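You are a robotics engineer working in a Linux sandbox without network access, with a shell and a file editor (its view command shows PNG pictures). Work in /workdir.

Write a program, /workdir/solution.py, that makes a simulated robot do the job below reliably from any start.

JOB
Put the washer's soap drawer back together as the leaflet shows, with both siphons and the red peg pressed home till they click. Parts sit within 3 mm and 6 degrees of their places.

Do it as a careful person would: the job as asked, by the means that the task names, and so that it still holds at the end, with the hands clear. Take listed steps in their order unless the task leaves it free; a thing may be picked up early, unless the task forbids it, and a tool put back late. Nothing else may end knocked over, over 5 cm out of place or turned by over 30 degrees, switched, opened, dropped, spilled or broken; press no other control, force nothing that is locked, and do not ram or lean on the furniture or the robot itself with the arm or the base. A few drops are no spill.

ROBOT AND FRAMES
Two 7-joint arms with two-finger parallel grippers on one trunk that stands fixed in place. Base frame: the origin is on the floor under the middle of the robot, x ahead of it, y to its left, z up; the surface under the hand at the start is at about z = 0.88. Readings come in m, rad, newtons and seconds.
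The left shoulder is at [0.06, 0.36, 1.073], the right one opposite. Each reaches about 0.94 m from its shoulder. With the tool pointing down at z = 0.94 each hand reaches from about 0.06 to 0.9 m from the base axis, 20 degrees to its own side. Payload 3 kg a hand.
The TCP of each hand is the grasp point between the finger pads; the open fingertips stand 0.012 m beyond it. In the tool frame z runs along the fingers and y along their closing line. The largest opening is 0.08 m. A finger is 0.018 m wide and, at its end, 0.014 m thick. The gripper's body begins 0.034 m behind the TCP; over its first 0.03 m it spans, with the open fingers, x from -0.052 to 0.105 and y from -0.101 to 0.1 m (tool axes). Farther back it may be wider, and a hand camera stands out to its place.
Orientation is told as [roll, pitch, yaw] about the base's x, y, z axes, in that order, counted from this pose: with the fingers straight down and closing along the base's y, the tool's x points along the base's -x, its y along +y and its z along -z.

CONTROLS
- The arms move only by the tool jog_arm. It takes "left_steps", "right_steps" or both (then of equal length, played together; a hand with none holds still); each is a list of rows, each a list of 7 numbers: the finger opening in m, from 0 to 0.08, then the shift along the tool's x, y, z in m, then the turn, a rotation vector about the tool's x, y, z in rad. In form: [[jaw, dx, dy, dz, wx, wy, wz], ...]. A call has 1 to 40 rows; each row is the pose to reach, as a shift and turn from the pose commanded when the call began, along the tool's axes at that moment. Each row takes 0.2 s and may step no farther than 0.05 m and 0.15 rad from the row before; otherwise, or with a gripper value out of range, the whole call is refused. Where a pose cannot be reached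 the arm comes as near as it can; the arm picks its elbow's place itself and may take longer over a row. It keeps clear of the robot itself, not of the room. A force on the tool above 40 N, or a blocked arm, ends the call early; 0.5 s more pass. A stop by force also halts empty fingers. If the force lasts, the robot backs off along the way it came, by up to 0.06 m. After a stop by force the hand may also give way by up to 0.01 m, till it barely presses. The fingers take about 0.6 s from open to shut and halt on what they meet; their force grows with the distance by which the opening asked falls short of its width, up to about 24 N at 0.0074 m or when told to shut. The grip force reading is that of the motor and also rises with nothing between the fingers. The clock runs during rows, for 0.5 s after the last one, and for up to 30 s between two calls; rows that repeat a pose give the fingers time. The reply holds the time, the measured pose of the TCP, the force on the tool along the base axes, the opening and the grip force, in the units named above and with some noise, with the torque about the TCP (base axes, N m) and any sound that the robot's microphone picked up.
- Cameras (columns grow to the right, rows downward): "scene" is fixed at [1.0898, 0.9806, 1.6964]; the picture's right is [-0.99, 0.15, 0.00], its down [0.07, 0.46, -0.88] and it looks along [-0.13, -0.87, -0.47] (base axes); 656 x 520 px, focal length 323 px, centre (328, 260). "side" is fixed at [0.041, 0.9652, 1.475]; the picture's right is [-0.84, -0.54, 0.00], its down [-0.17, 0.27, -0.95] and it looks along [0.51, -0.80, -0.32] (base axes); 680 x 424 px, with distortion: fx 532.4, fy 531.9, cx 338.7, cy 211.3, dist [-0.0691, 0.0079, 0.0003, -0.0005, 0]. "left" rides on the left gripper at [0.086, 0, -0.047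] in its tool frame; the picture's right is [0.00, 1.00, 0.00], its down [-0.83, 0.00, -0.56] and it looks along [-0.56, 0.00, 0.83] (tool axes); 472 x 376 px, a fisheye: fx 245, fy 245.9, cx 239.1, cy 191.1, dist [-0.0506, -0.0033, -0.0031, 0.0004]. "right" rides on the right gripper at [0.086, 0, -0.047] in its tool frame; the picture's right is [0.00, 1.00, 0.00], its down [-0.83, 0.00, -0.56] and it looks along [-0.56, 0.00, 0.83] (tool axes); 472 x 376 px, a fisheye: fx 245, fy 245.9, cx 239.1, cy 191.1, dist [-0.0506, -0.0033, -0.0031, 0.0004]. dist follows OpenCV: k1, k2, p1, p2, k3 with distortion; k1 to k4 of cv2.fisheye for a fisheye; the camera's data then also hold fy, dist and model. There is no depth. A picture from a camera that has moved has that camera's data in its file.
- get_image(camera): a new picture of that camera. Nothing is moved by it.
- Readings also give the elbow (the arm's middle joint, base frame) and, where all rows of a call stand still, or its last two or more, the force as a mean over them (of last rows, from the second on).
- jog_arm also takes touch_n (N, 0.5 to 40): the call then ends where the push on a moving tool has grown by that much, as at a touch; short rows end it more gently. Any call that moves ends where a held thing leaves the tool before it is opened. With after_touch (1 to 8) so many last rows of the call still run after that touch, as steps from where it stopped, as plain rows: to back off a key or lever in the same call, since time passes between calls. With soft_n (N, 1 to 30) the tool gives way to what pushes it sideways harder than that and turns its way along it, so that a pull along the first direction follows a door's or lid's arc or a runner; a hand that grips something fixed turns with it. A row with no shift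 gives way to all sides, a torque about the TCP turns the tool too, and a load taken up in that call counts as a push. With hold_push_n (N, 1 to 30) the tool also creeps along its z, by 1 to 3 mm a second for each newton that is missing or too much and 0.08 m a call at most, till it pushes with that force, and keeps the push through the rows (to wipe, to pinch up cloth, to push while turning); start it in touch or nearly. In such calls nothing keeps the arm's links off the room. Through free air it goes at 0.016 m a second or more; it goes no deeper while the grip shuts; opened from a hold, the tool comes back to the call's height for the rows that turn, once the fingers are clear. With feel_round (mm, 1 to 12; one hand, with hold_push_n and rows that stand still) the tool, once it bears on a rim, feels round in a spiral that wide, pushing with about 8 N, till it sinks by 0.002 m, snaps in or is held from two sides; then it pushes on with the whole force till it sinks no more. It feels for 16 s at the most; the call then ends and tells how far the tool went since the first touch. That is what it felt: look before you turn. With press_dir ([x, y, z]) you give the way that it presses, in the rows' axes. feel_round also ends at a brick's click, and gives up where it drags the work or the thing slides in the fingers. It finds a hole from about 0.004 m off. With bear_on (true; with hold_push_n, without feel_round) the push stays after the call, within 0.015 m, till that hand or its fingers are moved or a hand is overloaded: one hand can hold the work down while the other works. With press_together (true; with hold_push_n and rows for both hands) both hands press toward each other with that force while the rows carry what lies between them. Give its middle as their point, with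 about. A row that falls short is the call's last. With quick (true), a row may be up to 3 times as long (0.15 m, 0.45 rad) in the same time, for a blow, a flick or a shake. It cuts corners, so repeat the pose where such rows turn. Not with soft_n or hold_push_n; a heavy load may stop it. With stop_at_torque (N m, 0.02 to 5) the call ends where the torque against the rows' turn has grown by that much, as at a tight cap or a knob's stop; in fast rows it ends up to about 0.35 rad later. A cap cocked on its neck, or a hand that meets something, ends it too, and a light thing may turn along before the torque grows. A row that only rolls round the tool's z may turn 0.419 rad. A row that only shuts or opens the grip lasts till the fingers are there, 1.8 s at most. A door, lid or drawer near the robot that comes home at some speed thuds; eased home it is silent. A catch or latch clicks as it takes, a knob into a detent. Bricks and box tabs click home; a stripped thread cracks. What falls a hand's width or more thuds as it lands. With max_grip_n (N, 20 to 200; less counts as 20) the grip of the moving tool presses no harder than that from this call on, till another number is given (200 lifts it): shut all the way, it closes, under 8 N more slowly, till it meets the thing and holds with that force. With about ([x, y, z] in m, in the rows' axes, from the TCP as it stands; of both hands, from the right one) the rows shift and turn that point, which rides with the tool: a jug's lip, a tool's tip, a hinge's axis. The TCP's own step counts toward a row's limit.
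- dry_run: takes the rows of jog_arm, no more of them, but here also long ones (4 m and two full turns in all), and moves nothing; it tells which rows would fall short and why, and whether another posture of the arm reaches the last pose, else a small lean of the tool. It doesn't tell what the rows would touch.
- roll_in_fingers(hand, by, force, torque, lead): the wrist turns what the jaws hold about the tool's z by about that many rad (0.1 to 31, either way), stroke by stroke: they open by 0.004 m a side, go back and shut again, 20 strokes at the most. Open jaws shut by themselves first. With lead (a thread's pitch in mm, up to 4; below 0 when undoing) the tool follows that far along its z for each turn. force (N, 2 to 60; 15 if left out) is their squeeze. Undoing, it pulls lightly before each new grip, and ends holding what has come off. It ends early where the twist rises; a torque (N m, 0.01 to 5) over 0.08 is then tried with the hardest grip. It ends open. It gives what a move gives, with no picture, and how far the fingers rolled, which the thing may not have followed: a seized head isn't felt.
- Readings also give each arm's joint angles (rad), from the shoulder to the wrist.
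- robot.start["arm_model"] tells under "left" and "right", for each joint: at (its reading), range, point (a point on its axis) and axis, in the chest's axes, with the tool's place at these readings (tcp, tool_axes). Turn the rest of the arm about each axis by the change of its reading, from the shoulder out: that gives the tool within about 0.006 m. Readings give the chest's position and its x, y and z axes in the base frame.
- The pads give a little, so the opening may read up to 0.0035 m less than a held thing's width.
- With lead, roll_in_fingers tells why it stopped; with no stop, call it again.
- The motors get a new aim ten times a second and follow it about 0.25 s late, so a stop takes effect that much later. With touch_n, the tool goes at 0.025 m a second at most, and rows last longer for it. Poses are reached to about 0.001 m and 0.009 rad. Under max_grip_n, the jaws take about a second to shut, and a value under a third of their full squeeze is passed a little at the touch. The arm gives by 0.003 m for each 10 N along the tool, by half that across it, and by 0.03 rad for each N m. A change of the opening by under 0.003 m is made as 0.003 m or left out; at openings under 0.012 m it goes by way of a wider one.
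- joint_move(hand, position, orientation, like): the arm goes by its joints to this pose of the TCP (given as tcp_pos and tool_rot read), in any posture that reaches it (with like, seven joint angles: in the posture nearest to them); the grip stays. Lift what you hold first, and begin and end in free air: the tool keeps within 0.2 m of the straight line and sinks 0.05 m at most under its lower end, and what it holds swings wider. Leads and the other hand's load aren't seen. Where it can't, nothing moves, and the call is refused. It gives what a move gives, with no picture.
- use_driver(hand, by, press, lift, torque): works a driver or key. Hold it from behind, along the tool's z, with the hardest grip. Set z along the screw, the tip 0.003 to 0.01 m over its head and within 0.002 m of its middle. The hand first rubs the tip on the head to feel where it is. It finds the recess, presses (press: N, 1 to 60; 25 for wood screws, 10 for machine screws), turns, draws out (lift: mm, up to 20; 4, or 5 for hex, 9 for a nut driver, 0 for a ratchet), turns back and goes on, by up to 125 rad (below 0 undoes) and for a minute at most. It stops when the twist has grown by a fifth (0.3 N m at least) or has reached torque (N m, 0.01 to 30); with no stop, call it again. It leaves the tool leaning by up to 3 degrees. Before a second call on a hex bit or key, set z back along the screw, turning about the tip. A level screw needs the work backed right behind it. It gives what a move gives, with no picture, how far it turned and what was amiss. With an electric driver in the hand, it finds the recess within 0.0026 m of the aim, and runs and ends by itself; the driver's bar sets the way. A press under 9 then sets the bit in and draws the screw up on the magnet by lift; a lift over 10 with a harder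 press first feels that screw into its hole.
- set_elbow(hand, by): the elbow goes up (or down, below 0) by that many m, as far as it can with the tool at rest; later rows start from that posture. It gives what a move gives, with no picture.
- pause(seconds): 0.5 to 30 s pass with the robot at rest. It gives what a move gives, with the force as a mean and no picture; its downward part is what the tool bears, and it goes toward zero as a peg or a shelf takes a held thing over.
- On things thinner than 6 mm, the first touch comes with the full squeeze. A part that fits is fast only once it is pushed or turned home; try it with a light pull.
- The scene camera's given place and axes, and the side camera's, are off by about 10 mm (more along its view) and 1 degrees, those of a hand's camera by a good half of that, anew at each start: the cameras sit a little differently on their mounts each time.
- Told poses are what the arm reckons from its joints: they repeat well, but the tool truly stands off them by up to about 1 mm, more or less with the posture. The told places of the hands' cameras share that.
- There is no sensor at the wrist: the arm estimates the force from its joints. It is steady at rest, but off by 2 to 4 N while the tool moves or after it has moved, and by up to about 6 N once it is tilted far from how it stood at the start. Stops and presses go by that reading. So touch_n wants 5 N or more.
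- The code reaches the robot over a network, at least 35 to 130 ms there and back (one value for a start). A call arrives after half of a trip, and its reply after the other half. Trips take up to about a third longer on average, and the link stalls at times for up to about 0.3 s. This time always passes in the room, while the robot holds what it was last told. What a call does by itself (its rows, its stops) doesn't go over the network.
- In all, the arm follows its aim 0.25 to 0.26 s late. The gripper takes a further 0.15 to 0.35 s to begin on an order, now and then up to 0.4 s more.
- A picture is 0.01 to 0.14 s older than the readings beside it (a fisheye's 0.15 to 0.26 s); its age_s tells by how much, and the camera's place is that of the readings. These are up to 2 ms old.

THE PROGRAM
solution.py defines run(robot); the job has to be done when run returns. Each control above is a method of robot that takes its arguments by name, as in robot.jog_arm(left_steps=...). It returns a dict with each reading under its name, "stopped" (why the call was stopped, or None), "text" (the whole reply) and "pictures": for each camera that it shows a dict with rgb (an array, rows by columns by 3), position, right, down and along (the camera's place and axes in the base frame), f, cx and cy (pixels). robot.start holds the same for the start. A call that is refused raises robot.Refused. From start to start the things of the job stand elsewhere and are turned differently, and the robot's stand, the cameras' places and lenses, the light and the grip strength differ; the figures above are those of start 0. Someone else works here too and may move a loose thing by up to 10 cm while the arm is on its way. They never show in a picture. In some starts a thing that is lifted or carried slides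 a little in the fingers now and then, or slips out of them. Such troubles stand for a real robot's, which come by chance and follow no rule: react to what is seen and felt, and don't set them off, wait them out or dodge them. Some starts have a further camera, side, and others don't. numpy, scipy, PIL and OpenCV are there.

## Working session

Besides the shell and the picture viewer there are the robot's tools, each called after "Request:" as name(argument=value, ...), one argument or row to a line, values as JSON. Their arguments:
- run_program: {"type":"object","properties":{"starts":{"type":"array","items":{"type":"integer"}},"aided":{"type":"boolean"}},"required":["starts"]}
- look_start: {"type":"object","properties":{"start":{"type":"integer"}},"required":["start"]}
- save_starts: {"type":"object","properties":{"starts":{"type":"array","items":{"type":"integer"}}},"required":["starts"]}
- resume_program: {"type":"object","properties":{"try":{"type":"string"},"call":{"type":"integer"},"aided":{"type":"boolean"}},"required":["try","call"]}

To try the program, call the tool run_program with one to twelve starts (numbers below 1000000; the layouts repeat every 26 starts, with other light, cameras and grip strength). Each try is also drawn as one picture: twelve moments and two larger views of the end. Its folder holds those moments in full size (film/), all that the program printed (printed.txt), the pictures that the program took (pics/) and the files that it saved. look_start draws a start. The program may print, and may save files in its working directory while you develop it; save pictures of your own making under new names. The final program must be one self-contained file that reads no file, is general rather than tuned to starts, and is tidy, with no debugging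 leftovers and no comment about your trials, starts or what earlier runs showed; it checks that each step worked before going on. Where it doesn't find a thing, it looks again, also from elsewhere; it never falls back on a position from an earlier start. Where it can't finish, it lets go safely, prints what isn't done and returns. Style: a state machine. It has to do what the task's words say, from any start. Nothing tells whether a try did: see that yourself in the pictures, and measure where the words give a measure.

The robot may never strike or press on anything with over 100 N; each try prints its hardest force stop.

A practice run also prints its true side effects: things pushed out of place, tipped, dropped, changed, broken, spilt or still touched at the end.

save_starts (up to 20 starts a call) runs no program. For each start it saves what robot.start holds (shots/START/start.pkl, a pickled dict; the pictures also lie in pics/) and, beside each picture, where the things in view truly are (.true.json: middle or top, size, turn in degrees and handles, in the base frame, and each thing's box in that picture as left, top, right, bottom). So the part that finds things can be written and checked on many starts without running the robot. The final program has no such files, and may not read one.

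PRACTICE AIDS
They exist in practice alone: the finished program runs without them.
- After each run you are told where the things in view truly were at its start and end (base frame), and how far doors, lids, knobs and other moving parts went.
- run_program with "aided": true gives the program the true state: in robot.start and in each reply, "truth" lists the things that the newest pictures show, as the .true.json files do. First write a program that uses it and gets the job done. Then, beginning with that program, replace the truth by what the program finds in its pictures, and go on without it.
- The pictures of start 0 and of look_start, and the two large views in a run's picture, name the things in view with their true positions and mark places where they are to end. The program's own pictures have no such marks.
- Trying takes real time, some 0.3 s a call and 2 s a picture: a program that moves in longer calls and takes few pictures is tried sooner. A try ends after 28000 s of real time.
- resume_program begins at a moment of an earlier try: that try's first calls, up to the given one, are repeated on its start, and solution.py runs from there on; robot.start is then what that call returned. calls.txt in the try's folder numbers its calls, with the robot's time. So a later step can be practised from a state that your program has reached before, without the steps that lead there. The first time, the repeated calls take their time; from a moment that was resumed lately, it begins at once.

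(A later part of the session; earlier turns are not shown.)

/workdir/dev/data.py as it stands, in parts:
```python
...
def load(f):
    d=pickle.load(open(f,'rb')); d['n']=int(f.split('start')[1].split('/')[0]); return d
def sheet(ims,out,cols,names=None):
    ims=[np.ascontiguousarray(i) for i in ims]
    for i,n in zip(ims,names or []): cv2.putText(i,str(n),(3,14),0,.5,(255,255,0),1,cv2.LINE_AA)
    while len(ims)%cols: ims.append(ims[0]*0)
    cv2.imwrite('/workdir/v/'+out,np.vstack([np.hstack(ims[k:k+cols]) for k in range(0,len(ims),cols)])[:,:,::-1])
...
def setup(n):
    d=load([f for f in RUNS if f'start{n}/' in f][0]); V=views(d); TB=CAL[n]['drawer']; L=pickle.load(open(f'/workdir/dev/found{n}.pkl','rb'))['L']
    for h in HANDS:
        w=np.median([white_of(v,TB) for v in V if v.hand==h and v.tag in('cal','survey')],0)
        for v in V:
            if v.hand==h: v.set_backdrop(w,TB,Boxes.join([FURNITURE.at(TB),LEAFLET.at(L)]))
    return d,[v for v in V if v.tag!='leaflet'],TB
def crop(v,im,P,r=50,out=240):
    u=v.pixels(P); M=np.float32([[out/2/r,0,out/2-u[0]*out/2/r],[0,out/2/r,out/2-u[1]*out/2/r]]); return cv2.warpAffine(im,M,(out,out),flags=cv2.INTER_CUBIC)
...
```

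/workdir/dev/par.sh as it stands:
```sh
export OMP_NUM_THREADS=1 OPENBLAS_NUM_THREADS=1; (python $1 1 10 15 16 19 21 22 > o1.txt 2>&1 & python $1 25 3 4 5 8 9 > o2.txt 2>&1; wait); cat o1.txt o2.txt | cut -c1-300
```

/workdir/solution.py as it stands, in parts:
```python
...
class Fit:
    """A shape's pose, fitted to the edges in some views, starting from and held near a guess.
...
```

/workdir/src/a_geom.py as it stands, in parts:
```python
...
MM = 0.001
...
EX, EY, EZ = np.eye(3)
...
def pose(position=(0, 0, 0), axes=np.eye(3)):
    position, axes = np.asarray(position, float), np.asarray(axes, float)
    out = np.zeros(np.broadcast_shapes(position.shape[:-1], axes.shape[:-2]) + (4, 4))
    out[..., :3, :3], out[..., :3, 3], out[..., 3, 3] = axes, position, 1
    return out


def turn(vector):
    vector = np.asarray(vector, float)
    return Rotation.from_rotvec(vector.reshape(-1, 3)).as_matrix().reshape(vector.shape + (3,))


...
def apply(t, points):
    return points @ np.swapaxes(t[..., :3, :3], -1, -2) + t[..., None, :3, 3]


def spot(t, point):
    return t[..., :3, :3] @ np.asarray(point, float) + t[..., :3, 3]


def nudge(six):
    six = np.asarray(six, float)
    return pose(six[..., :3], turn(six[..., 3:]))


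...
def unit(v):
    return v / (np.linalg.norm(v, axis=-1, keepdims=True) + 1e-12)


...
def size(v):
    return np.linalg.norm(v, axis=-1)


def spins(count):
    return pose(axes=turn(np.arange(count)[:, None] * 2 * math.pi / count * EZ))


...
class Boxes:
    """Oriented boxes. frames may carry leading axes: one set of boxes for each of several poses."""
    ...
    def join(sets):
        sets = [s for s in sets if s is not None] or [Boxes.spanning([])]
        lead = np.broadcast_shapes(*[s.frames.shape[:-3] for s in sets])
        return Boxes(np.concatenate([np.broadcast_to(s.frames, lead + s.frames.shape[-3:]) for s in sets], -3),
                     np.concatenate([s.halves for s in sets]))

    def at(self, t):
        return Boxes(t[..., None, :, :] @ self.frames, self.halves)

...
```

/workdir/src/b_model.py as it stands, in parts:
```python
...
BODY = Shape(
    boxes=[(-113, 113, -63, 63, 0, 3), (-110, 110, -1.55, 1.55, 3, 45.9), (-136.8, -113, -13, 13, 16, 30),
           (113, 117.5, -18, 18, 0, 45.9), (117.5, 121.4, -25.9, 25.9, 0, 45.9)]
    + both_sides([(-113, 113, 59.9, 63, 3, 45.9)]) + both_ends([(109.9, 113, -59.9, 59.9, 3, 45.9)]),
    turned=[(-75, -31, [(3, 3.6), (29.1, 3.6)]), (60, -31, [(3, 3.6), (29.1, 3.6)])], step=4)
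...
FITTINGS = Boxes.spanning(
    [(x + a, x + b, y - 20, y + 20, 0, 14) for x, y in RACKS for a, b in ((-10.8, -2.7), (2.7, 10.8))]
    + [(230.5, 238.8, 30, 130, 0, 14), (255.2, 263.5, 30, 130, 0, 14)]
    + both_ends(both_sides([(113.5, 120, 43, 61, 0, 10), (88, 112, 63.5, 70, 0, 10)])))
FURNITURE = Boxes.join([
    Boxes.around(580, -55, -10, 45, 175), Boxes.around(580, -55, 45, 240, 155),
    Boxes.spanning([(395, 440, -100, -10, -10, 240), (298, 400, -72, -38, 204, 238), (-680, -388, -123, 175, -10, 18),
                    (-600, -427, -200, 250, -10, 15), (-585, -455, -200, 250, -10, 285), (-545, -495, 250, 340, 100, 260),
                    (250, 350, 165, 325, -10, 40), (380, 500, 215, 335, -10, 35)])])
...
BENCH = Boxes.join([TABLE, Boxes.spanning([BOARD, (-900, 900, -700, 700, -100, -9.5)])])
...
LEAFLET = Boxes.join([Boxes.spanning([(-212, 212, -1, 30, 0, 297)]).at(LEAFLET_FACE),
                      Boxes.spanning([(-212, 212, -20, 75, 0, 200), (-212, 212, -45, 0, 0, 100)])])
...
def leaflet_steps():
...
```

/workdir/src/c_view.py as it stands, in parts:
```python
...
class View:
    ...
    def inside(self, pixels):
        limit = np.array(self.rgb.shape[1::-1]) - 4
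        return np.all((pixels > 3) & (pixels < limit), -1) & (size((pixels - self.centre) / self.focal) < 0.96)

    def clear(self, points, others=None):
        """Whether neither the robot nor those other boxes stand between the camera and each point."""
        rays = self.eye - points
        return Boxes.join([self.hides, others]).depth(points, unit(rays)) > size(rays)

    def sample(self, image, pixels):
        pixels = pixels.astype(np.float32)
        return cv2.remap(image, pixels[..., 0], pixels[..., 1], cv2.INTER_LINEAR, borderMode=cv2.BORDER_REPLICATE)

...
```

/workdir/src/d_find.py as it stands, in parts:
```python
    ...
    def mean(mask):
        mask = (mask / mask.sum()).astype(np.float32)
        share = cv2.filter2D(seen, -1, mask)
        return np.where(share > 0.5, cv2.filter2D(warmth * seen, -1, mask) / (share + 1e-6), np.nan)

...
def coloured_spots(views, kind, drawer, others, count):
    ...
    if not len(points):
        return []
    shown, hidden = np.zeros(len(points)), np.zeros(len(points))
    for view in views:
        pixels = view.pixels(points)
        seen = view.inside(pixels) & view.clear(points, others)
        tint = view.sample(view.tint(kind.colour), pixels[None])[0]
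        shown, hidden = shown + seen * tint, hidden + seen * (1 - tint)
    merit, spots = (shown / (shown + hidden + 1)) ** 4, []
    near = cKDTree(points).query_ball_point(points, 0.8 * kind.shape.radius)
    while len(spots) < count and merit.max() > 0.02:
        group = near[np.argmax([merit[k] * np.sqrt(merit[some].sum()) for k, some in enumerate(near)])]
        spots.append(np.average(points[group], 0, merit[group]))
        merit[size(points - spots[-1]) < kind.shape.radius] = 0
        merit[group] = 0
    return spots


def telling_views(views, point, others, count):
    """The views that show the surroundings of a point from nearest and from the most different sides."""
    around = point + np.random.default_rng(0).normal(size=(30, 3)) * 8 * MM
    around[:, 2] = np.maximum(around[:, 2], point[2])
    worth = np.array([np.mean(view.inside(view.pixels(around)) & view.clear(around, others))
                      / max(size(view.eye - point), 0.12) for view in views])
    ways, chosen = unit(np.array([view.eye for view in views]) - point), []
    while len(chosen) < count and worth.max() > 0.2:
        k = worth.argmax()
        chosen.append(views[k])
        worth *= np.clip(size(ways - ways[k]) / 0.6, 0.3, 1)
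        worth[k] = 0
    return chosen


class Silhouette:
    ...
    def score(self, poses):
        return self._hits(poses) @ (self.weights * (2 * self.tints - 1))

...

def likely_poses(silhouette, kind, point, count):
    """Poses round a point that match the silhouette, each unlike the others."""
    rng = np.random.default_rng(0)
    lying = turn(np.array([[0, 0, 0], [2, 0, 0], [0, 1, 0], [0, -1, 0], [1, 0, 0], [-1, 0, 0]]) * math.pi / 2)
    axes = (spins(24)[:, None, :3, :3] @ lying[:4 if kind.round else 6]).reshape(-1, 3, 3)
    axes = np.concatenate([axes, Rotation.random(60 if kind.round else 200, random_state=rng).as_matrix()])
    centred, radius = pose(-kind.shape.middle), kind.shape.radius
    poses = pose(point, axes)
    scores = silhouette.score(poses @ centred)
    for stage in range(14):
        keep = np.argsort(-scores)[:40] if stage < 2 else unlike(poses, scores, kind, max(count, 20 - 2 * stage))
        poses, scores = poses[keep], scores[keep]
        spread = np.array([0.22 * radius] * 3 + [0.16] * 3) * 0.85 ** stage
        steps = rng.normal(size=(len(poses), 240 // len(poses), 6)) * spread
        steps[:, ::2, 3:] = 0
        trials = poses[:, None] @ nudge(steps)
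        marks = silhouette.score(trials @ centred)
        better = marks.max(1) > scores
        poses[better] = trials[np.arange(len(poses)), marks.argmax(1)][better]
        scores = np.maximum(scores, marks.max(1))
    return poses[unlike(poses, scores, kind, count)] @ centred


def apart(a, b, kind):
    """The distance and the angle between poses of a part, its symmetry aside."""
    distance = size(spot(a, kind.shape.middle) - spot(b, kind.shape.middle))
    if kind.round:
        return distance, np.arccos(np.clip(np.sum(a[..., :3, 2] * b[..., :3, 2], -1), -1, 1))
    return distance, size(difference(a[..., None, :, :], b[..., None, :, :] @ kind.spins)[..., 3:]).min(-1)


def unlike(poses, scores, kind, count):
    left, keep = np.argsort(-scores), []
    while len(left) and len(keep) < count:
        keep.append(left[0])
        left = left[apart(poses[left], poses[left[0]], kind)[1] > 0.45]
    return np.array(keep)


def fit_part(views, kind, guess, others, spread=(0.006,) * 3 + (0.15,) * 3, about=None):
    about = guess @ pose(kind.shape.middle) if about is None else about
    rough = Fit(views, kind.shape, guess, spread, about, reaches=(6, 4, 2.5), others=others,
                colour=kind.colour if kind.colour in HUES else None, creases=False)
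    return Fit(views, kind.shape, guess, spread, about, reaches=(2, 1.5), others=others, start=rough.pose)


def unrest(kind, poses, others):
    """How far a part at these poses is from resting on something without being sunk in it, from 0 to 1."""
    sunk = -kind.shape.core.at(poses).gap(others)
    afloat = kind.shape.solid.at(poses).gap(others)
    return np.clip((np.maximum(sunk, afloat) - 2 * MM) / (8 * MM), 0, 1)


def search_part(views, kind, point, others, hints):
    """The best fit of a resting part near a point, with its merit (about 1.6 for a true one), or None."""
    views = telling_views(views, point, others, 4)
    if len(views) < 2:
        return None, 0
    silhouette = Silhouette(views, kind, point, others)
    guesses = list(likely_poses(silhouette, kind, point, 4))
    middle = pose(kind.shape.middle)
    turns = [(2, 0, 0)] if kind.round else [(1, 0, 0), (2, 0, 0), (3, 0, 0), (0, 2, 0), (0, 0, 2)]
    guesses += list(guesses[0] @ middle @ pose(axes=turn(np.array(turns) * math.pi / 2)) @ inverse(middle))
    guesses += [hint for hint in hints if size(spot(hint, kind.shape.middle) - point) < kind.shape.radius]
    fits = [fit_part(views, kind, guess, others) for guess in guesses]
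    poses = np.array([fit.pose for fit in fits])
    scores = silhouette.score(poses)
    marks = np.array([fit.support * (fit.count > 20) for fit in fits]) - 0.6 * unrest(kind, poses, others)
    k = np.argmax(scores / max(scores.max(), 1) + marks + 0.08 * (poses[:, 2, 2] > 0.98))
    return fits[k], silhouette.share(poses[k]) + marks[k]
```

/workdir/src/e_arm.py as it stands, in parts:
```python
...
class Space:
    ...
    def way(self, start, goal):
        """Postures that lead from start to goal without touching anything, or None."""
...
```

View /workdir/v/a.png

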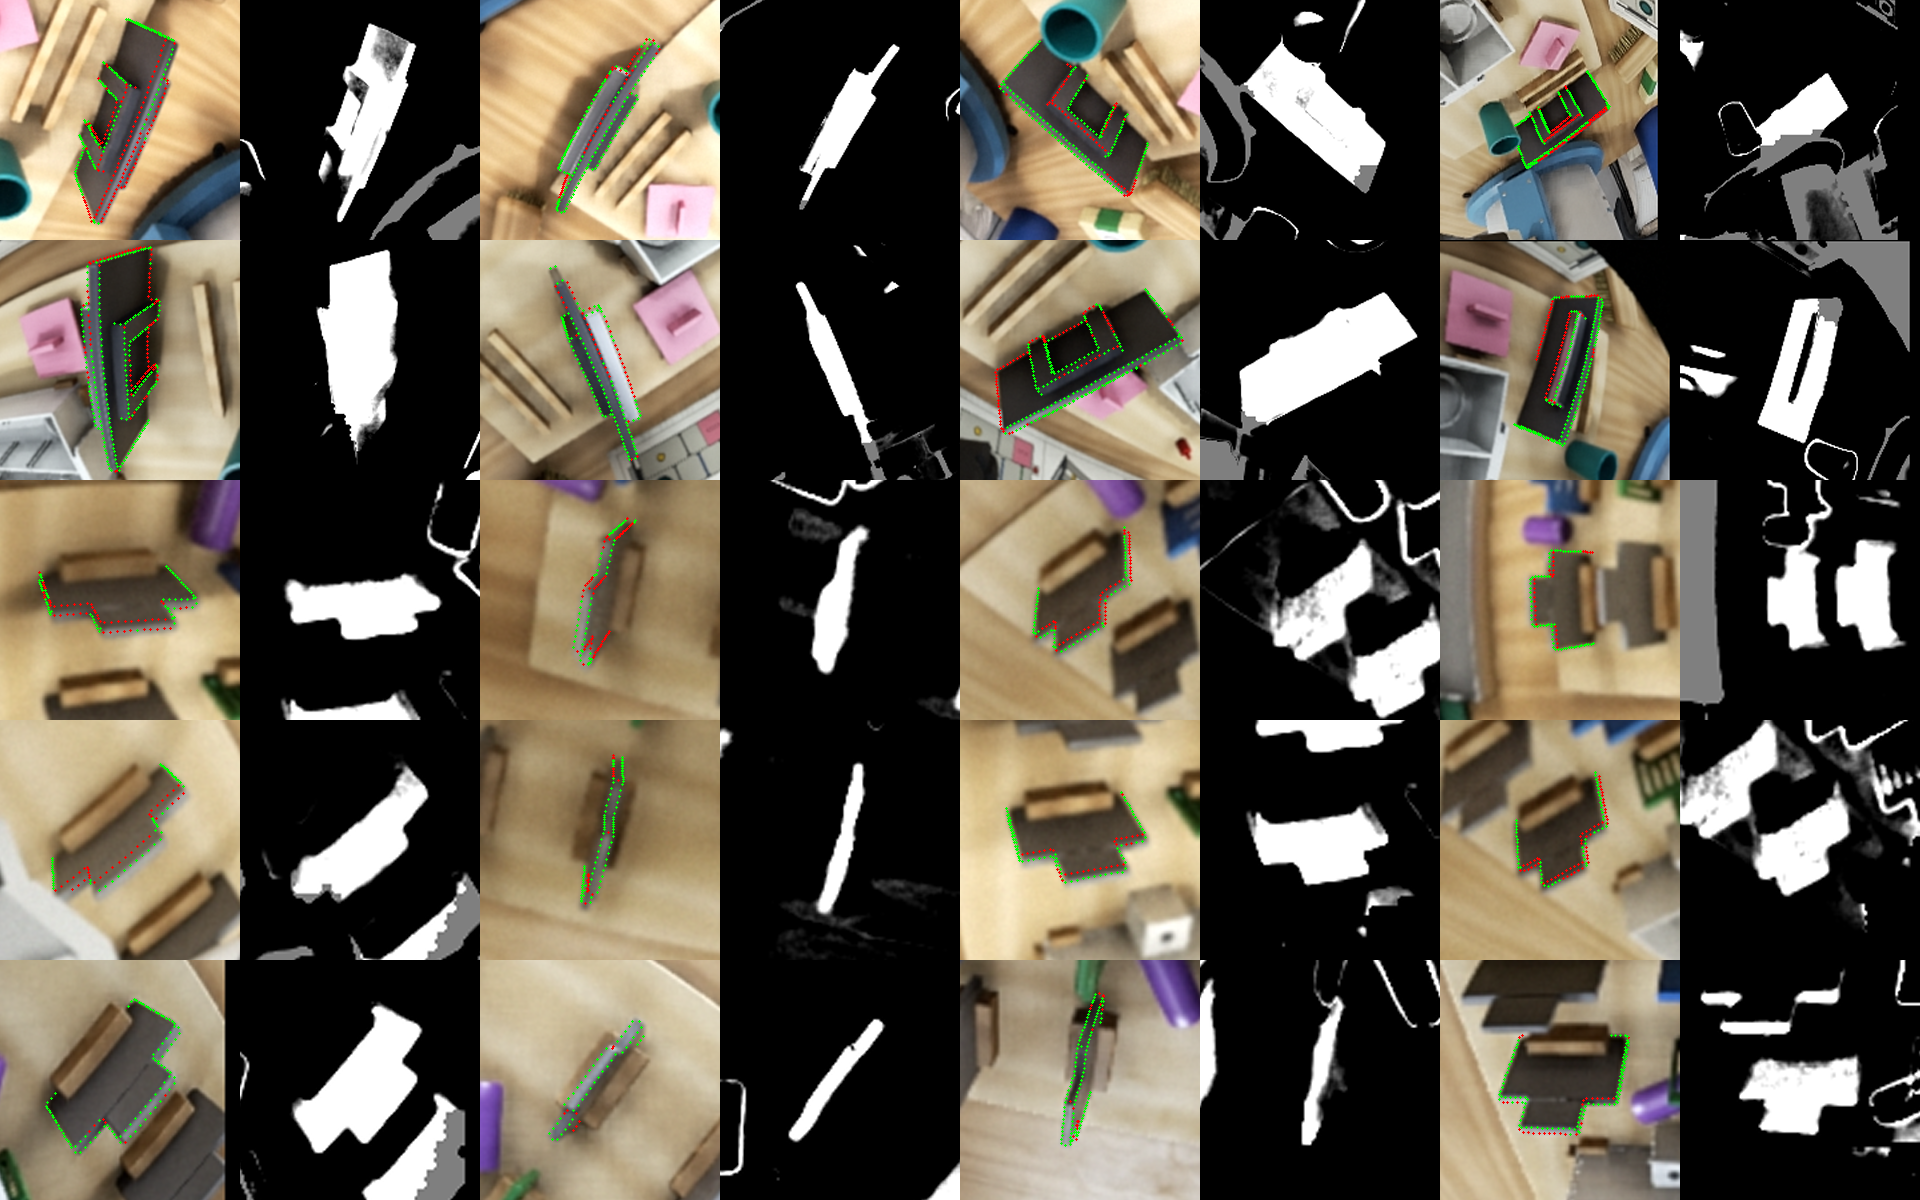

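```bash
cd /workdir; python - <<'E'
s=open('src/d_find.py').read()
a=s.index('def likely_poses'); b=s.index('def apart')
s=s[:a]+'''def likely_poses(silhouette, kind, point):
    """Poses round a point that match the silhouette: the best ones, and the best turned over in every way."""
    rng = np.random.default_rng(0)
    centred = pose(-kind.shape.middle)

    def improved(poses, scores, spread, tries):
        steps = rng.normal(size=(len(poses), tries, 6)) * spread * np.array([kind.shape.radius] * 3 + [0.8] * 3)
        steps[:, ::2, 3:] = 0
        steps[:, 0] = 0
        trials = poses[:, None] @ nudge(steps)
        scores = silhouette.score(trials @ centred)
        return trials[np.arange(len(poses)), scores.argmax(1)], scores.max(1)

    def quarters(turns):
        return turn(np.array(turns) * math.pi / 2)

    lying = quarters([(0, 0, 0), (2, 0, 0), (0, 1, 0), (0, -1, 0), (1, 0, 0), (-1, 0, 0)])[:3 if kind.round else 6]
    axes = (spins(24)[:, None, :3, :3] @ lying).reshape(-1, 3, 3)
    poses = pose(point, np.concatenate([axes, Rotation.random(60 if kind.round else 150, random_state=rng).as_matrix()]))
    scores = silhouette.score(poses @ centred)
    for count, spread in ((24, 0.2), (16, 0.16), (10, 0.13), (6, 0.1), (4, 0.08), (3, 0.06), (3, 0.05)):
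        keep = unlike(poses, scores, kind, count)
        poses, scores = improved(poses[keep], scores[keep], spread, 200 // count)
    over = quarters([(2, 0, 0)] if kind.round else [(1, 0, 0), (2, 0, 0), (3, 0, 0), (0, 2, 0), (0, 0, 2)])
    poses = np.concatenate([poses, poses[scores.argmax()] @ pose(axes=over)])
    for spread in (0.1, 0.07, 0.05, 0.035, 0.025, 0.02):
        poses, scores = improved(poses, scores, spread, 25)
    return list(poses[unlike(poses, scores, kind, 5)] @ centred)


'''+s[b:]
s=s.replace("    def improved(poses, scores, spread, tries):","    def improved(poses, spread, tries):").replace("improved(poses[keep], scores[keep], spread, 200 // count)","improved(poses[keep], spread, 200 // count)").replace("improved(poses, scores, spread, 25)","improved(poses, spread, 25)")
s=s.replace("""        keep = unlike(poses, scores, kind, count)
        poses, scores = improved(poses[keep], spread, 200 // count)""","""        poses, scores = improved(poses[unlike(poses, scores, kind, count)], spread, 200 // count)""")
a=s.index('    guesses = list(likely_poses');b=s.index('    guesses += [hint')
s=s[:a]+"    guesses = likely_poses(silhouette, kind, point)\n"+s[b:]
a=s.index('def fit_part');b=s.index('def unrest')
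s=s[:a]+'''def fit_part(views, kind, guess, others, spread=(0.005,) * 3 + (0.12,) * 3, about=None, reach=5):
    """A part's fit near a guess: by all its edges at once, or by its outline first if that does better."""
    about = guess @ pose(kind.shape.middle) if about is None else about
    rough = Fit(views, kind.shape, guess, spread, about, reaches=(reach, reach * 0.6, 2.5), others=others,
                colour=kind.colour, creases=False)
    return max((Fit(views, kind.shape, guess, spread, about, reaches=(2, 1.5), others=others, start=start)
                for start in (rough.pose, guess)), key=lambda fit: fit.support)


'''+s[b:]
open('src/d_find.py','w').write(s)
E
cd dev; bash par.sh t_parts.py; python -m cProfile -s tottime t_parts.py 1 | head -22 | tail -16 | cut -c1-150
```

```text
1 pur 1.41 0.8 yel 1.58 1.3 gre 1.35 1.7 blu 1.06/1.65 1.4 tea 1.50 2.0 pin 1.60 1.3 red 1.41 2.2 bla 1.55 1.1 gre 1.71 1.2 gre 1.50 1.3 t19
10 pur 1.33 0.4 yel 1.86 0.7 gre 1.41 0.5 blu 1.16/1.59 0.5 tea 1.69 1.5 pin 1.77 1.1 red 1.43 1.6 TILT 175/180 bla 1.63 1.6 gre 1.54 0.5 gre 1.53 0.7 t19
15 pur 1.47 0.9 yel 1.66 0.7 gre 1.38 0.7 blu 1.61 1.0 tea 1.56 1.1 pin 1.76 0.3 red 1.48 2.1 bla 1.45 0.9 gre 1.46 1.0 gre 1.52 1.2 t20
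16 pur 1.72 1.0 yel 1.78 0.5 gre 1.33 1.0 blu 1.43 3.2 tea 1.70 0.3 pin 1.71 1.1 red 1.52 0.8 bla 1.47 1.6 gre 1.61 1.7 gre 1.51 2.5 t19
19 pur 1.32 0.7 TILT 85/90 yel 1.60 1.1 gre 1.50 0.5 blu 1.52 0.4 tea 1.69 0.5 pin 1.63 1.2 red 1.46 1.2 bla 1.40 1.9 gre 1.40 0.6 gre 0.54/1.34 1.4 TILT 90/0 t19
21 pur 1.76 0.9 yel 1.89 1.4 gre 1.35 1.2 blu 1.01/1.50 1.4 tea 1.46 1.2 pin 1.45 0.8 red 1.53 1.2 bla 1.40 2.3 gre 1.50 1.2 gre 1.05/1.57 1.7 t18
22 pur 1.42 0.6 yel 1.83 0.5 gre 1.49 0.9 blu 1.59 0.8 tea 1.58 1.0 pin 1.78 1.3 red 1.56 0.9 bla 1.49 2.5 gre 1.64 0.8 gre 1.54 0.7 t19
25 pur 1.65 0.8 yel 1.65 1.4 TILT 61/116 gre 1.45 0.9 blu 1.67 0.9 tea 1.59 1.5 pin 1.68 1.1 red 1.45 1.9 bla 1.50 1.4 gre 1.68 0.9 gre 1.46 0.8 t19
3 pur 1.57 0.5 yel 1.86 1.0 gre 1.46 1.0 blu 1.63 1.0 tea 1.55 1.7 pin 1.74 1.8 red 1.48 1.2 bla 1.70 2.2 gre 1.65 0.8 gre 1.50 0.9 t19
4 pur 1.35 2.0 yel 1.48 1.8 gre 1.34 0.9 blu 1.02/1.63 1.0 tea 1.51 1.2 pin 1.77 0.7 red 1.42 1.7 TILT 176/180 bla 1.72 1.4 gre 1.35 2.4 TILT 91/0 gre 0.71/1.27/1.45 1.3 t20
5 pur 1.48 1.3 yel 1.88 0.9 gre 1.61 1.1 blu 1.74 1.2 tea 1.58 1.1 pin 1.69 1.3 red 1.54 1.5 bla 1.56 1.1 gre 1.67 1.2 gre 1.66 1.2 t19
8 pur 1.70 0.9 yel 1.63 0.7 gre 1.51 0.5 blu 1.59 0.6 tea 1.55 0.8 pin 1.68 1.1 red 1.51 1.3 bla 1.42 2.1 gre 1.65 0.6 gre 1.57 0.7 t20
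9 pur 1.61 1.3 yel 1.76 1.4 gre 1.45 0.9 blu 0.95/1.61 0.8 tea 1.53 1.2 pin 1.69 1.1 red 1.51 1.7 bla 1.67 1.5 gre 1.55 0.6 gre 1.62 0.5 t21
       10    9.071    0.907   12.599    1.260 d_find.py:115(coloured_spots)
     4207    6.390    0.002    7.574    0.002 a_geom.py:161(depth)
   716684    1.721    0.000    1.721    0.000 {method 'reduce' of 'numpy.ufunc' objects}
        1    0.441    0.441   22.947   22.947 t_parts.py:1(<module>)
    14158    0.312    0.000    0.732    0.000 c_view.py:54(pixels)
      162    0.244    0.002    0.605    0.004 c_view.py:15(colour_match)
    44893    0.221    0.000    0.545    0.000 _linalg.py:2623(norm)
     1316    0.173    0.000    0.536    0.000 c_view.py:128(_search)
       30    0.170    0.006    1.168    0.039 b_model.py:90(pinches)
      968    0.159    0.000    0.763    0.001 c_view.py:93(tint)
     4792    0.156    0.000    0.156    0.000 {remap}
    20820    0.140    0.000    0.169    0.000 a_geom.py:43(apply)
    11695    0.138    0.000    0.455    0.000 numeric.py:1556(cross)
    16102    0.129    0.000    0.177    0.000 _polynomial_impl.py:711(polyval)
     1316    0.123    0.000    4.079    0.003 c_view.py:104(__init__)
    70549    0.116    0.000    0.182    0.000 numeric.py:1420(normalize_axis_tuple)
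```

```bash
cd /workdir; python - <<'E'
s=open('src/d_find.py').read()
a=s.index('    merit, spots = (shown'); b=s.index('def telling_views')
s=s[:a]+'''    merit, spots = (shown / (shown + hidden + 1)) ** 4, []
    best = np.argsort(-merit)[:1200]
    points, merit = points[best], merit[best]
    apartness = size(points[:, None] - points) / kind.shape.radius
    while len(spots) < count and merit.max() > 0.02:
        group = apartness[np.argmax(merit * np.sqrt((apartness < 0.8) @ merit))] < 0.8
        spots.append(np.average(points[group], 0, merit[group]))
        merit[group | (size(points - spots[-1]) < kind.shape.radius)] = 0
    return spots


'''+s[b:]
s=s.replace("[:8000]","[:3000]").replace("[:500])","[:400])")
s=s.replace('''    k = np.argmax(scores / max(scores.max(), 1) + marks + 0.08 * (poses[:, 2, 2] > 0.98))
''','''    expected = sum(0.15 * (apart(poses, hint, kind)[0] < 4 * MM) * (apart(poses, hint, kind)[1] < 0.2) for hint in hints)
    k = np.argmax(scores / max(scores.max(), 1) + marks + expected + 0.06 * (poses[:, 2, 2] > 0.98))
''')
s+='''

def bore_signs(views, t, others):
    """For each end face of a siphon that a view shows: the end (1 for the open one), how well, and how dark its middle is."""
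    angles = np.arange(16) * math.pi / 8
    circle = np.stack([np.cos(angles), np.sin(angles), 0 * angles], 1)
    signs = []
    for view, (end, z) in itertools.product(views, ((1, 0), (-1, 39))):
        middle, ring = [apply(t, (circle * radius + z * EZ) * MM) for radius in (2, 6.9)]
        toward = view.eye - middle.mean(0)
        pixels = -end * unit(toward) @ t[:3, 2] * view.focal[0] * 5 * MM / size(toward)
        ends = np.concatenate([middle, ring])
        if pixels > 1.5 and view.inside(view.pixels(ends)).all() and view.clear(ends + unit(toward) * 3 * MM, others).all():
            dark, light = [np.median(view.sample(view.smooth, view.pixels(points)[None]).max(-1)) for points in (middle, ring)]
            signs.append((end, pixels, dark / (light + 1)))
    return signs
'''
open('src/d_find.py','w').write(s)
E
cd dev; cat > s1.py <<'E'
exec(open('data.py').read())
ims=[];N=[]; P={p.name:p for p in leaflet_steps()}
for n in (1,10,15,16,19,21,22,25,3,4,5,8,9):
    d,V,TB=setup(n); fd=pickle.load(open(f'found{n}.pkl','rb'))
    for name in('softener siphon','bleach siphon'):
        others=Boxes.join([Boxes.join([BODY.solid,FITTINGS,FURNITURE,BENCH]).at(TB),LEAFLET.at(fd['L'])]+[P[k].shape.solid.at(T) for k,T in fd['poses'].items() if k!=name])
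        T=fd['poses'][name]; S=[(s,v) for v in V for s in bore_signs([v],T,others)]; S.sort(key=lambda s:-s[0][1])
        print(n,name[:3],*[f"[{e}]"+' '.join(f"{r:.2f}({w:.1f})" for (ee,w,r),v in S if ee==e)[:50] for e in(1,-1)])
        for (e,w,r),v in S[:1]: ims.append(crop(v,v.rgb,spot(T,[0,0,.0195]),30,150)); N.append(f"{n} {e} {r:.2f}")
sheet(ims,'a.png',9,N)
E
python s1.py
```

```text
1 sof [1] [-1]0.62(2.1)
1 ble [1]0.77(1.6) 0.71(1.5) [-1]
10 sof [1] [-1]0.34(2.2) 0.40(2.1)
10 ble [1] [-1]1.02(2.5) 0.97(2.4) 0.95(2.2) 0.88(2.1) 0.95(1.8) 
15 sof [1] [-1]0.63(3.4) 0.62(2.6) 0.57(1.7)
15 ble [1] [-1]
16 sof [1] [-1]0.59(2.4) 0.34(2.4) 0.46(2.3)
16 ble [1]0.92(2.0) 0.85(1.9) 0.79(1.9) 0.79(1.7) [-1]
19 sof [1] [-1]0.75(2.0)
19 ble [1]0.43(3.4) 0.19(3.0) 0.40(2.9) 0.73(2.9) 0.17(2.9)  [-1]
21 sof [1]0.25(2.8) 0.62(2.1) 0.68(1.6) [-1]0.77(1.8) 0.57(1.6)
21 ble [1] [-1]1.00(5.3) 0.98(4.0) 0.99(3.1) 1.01(3.0) 1.00(2.7) 
22 sof [1] [-1]0.84(2.3)
22 ble [1]0.32(1.8) 0.30(1.6) [-1]
25 sof [1]0.73(1.8) [-1]1.07(1.9) 1.18(1.8) 1.07(1.6)
25 ble [1] [-1]0.26(3.3) 0.63(1.7) 0.87(1.6)
3 sof [1] [-1]0.32(2.2)
3 ble [1]0.62(2.4) 0.72(2.3) 0.44(2.3) 0.57(2.3) 0.65(2.3)  [-1]
4 sof [1] [-1]0.48(1.9)
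4 ble [1] [-1]1.01(2.5) 1.06(1.9)
5 sof [1] [-1]0.50(2.8)
5 ble [1] [-1]1.01(4.3) 1.02(4.2) 1.01(2.9) 1.04(2.4) 1.02(2.4) 
8 sof [1]0.81(2.3) [-1]0.90(2.6) 0.32(2.4)
8 ble [1]0.81(2.3) 0.84(1.6) [-1]0.68(2.5)
9 sof [1]0.19(1.7) [-1]0.46(1.9)
9 ble [1]0.59(2.5) 0.87(2.2) 0.31(2.1) 0.68(1.9) [-1]0.77(2.5)
```

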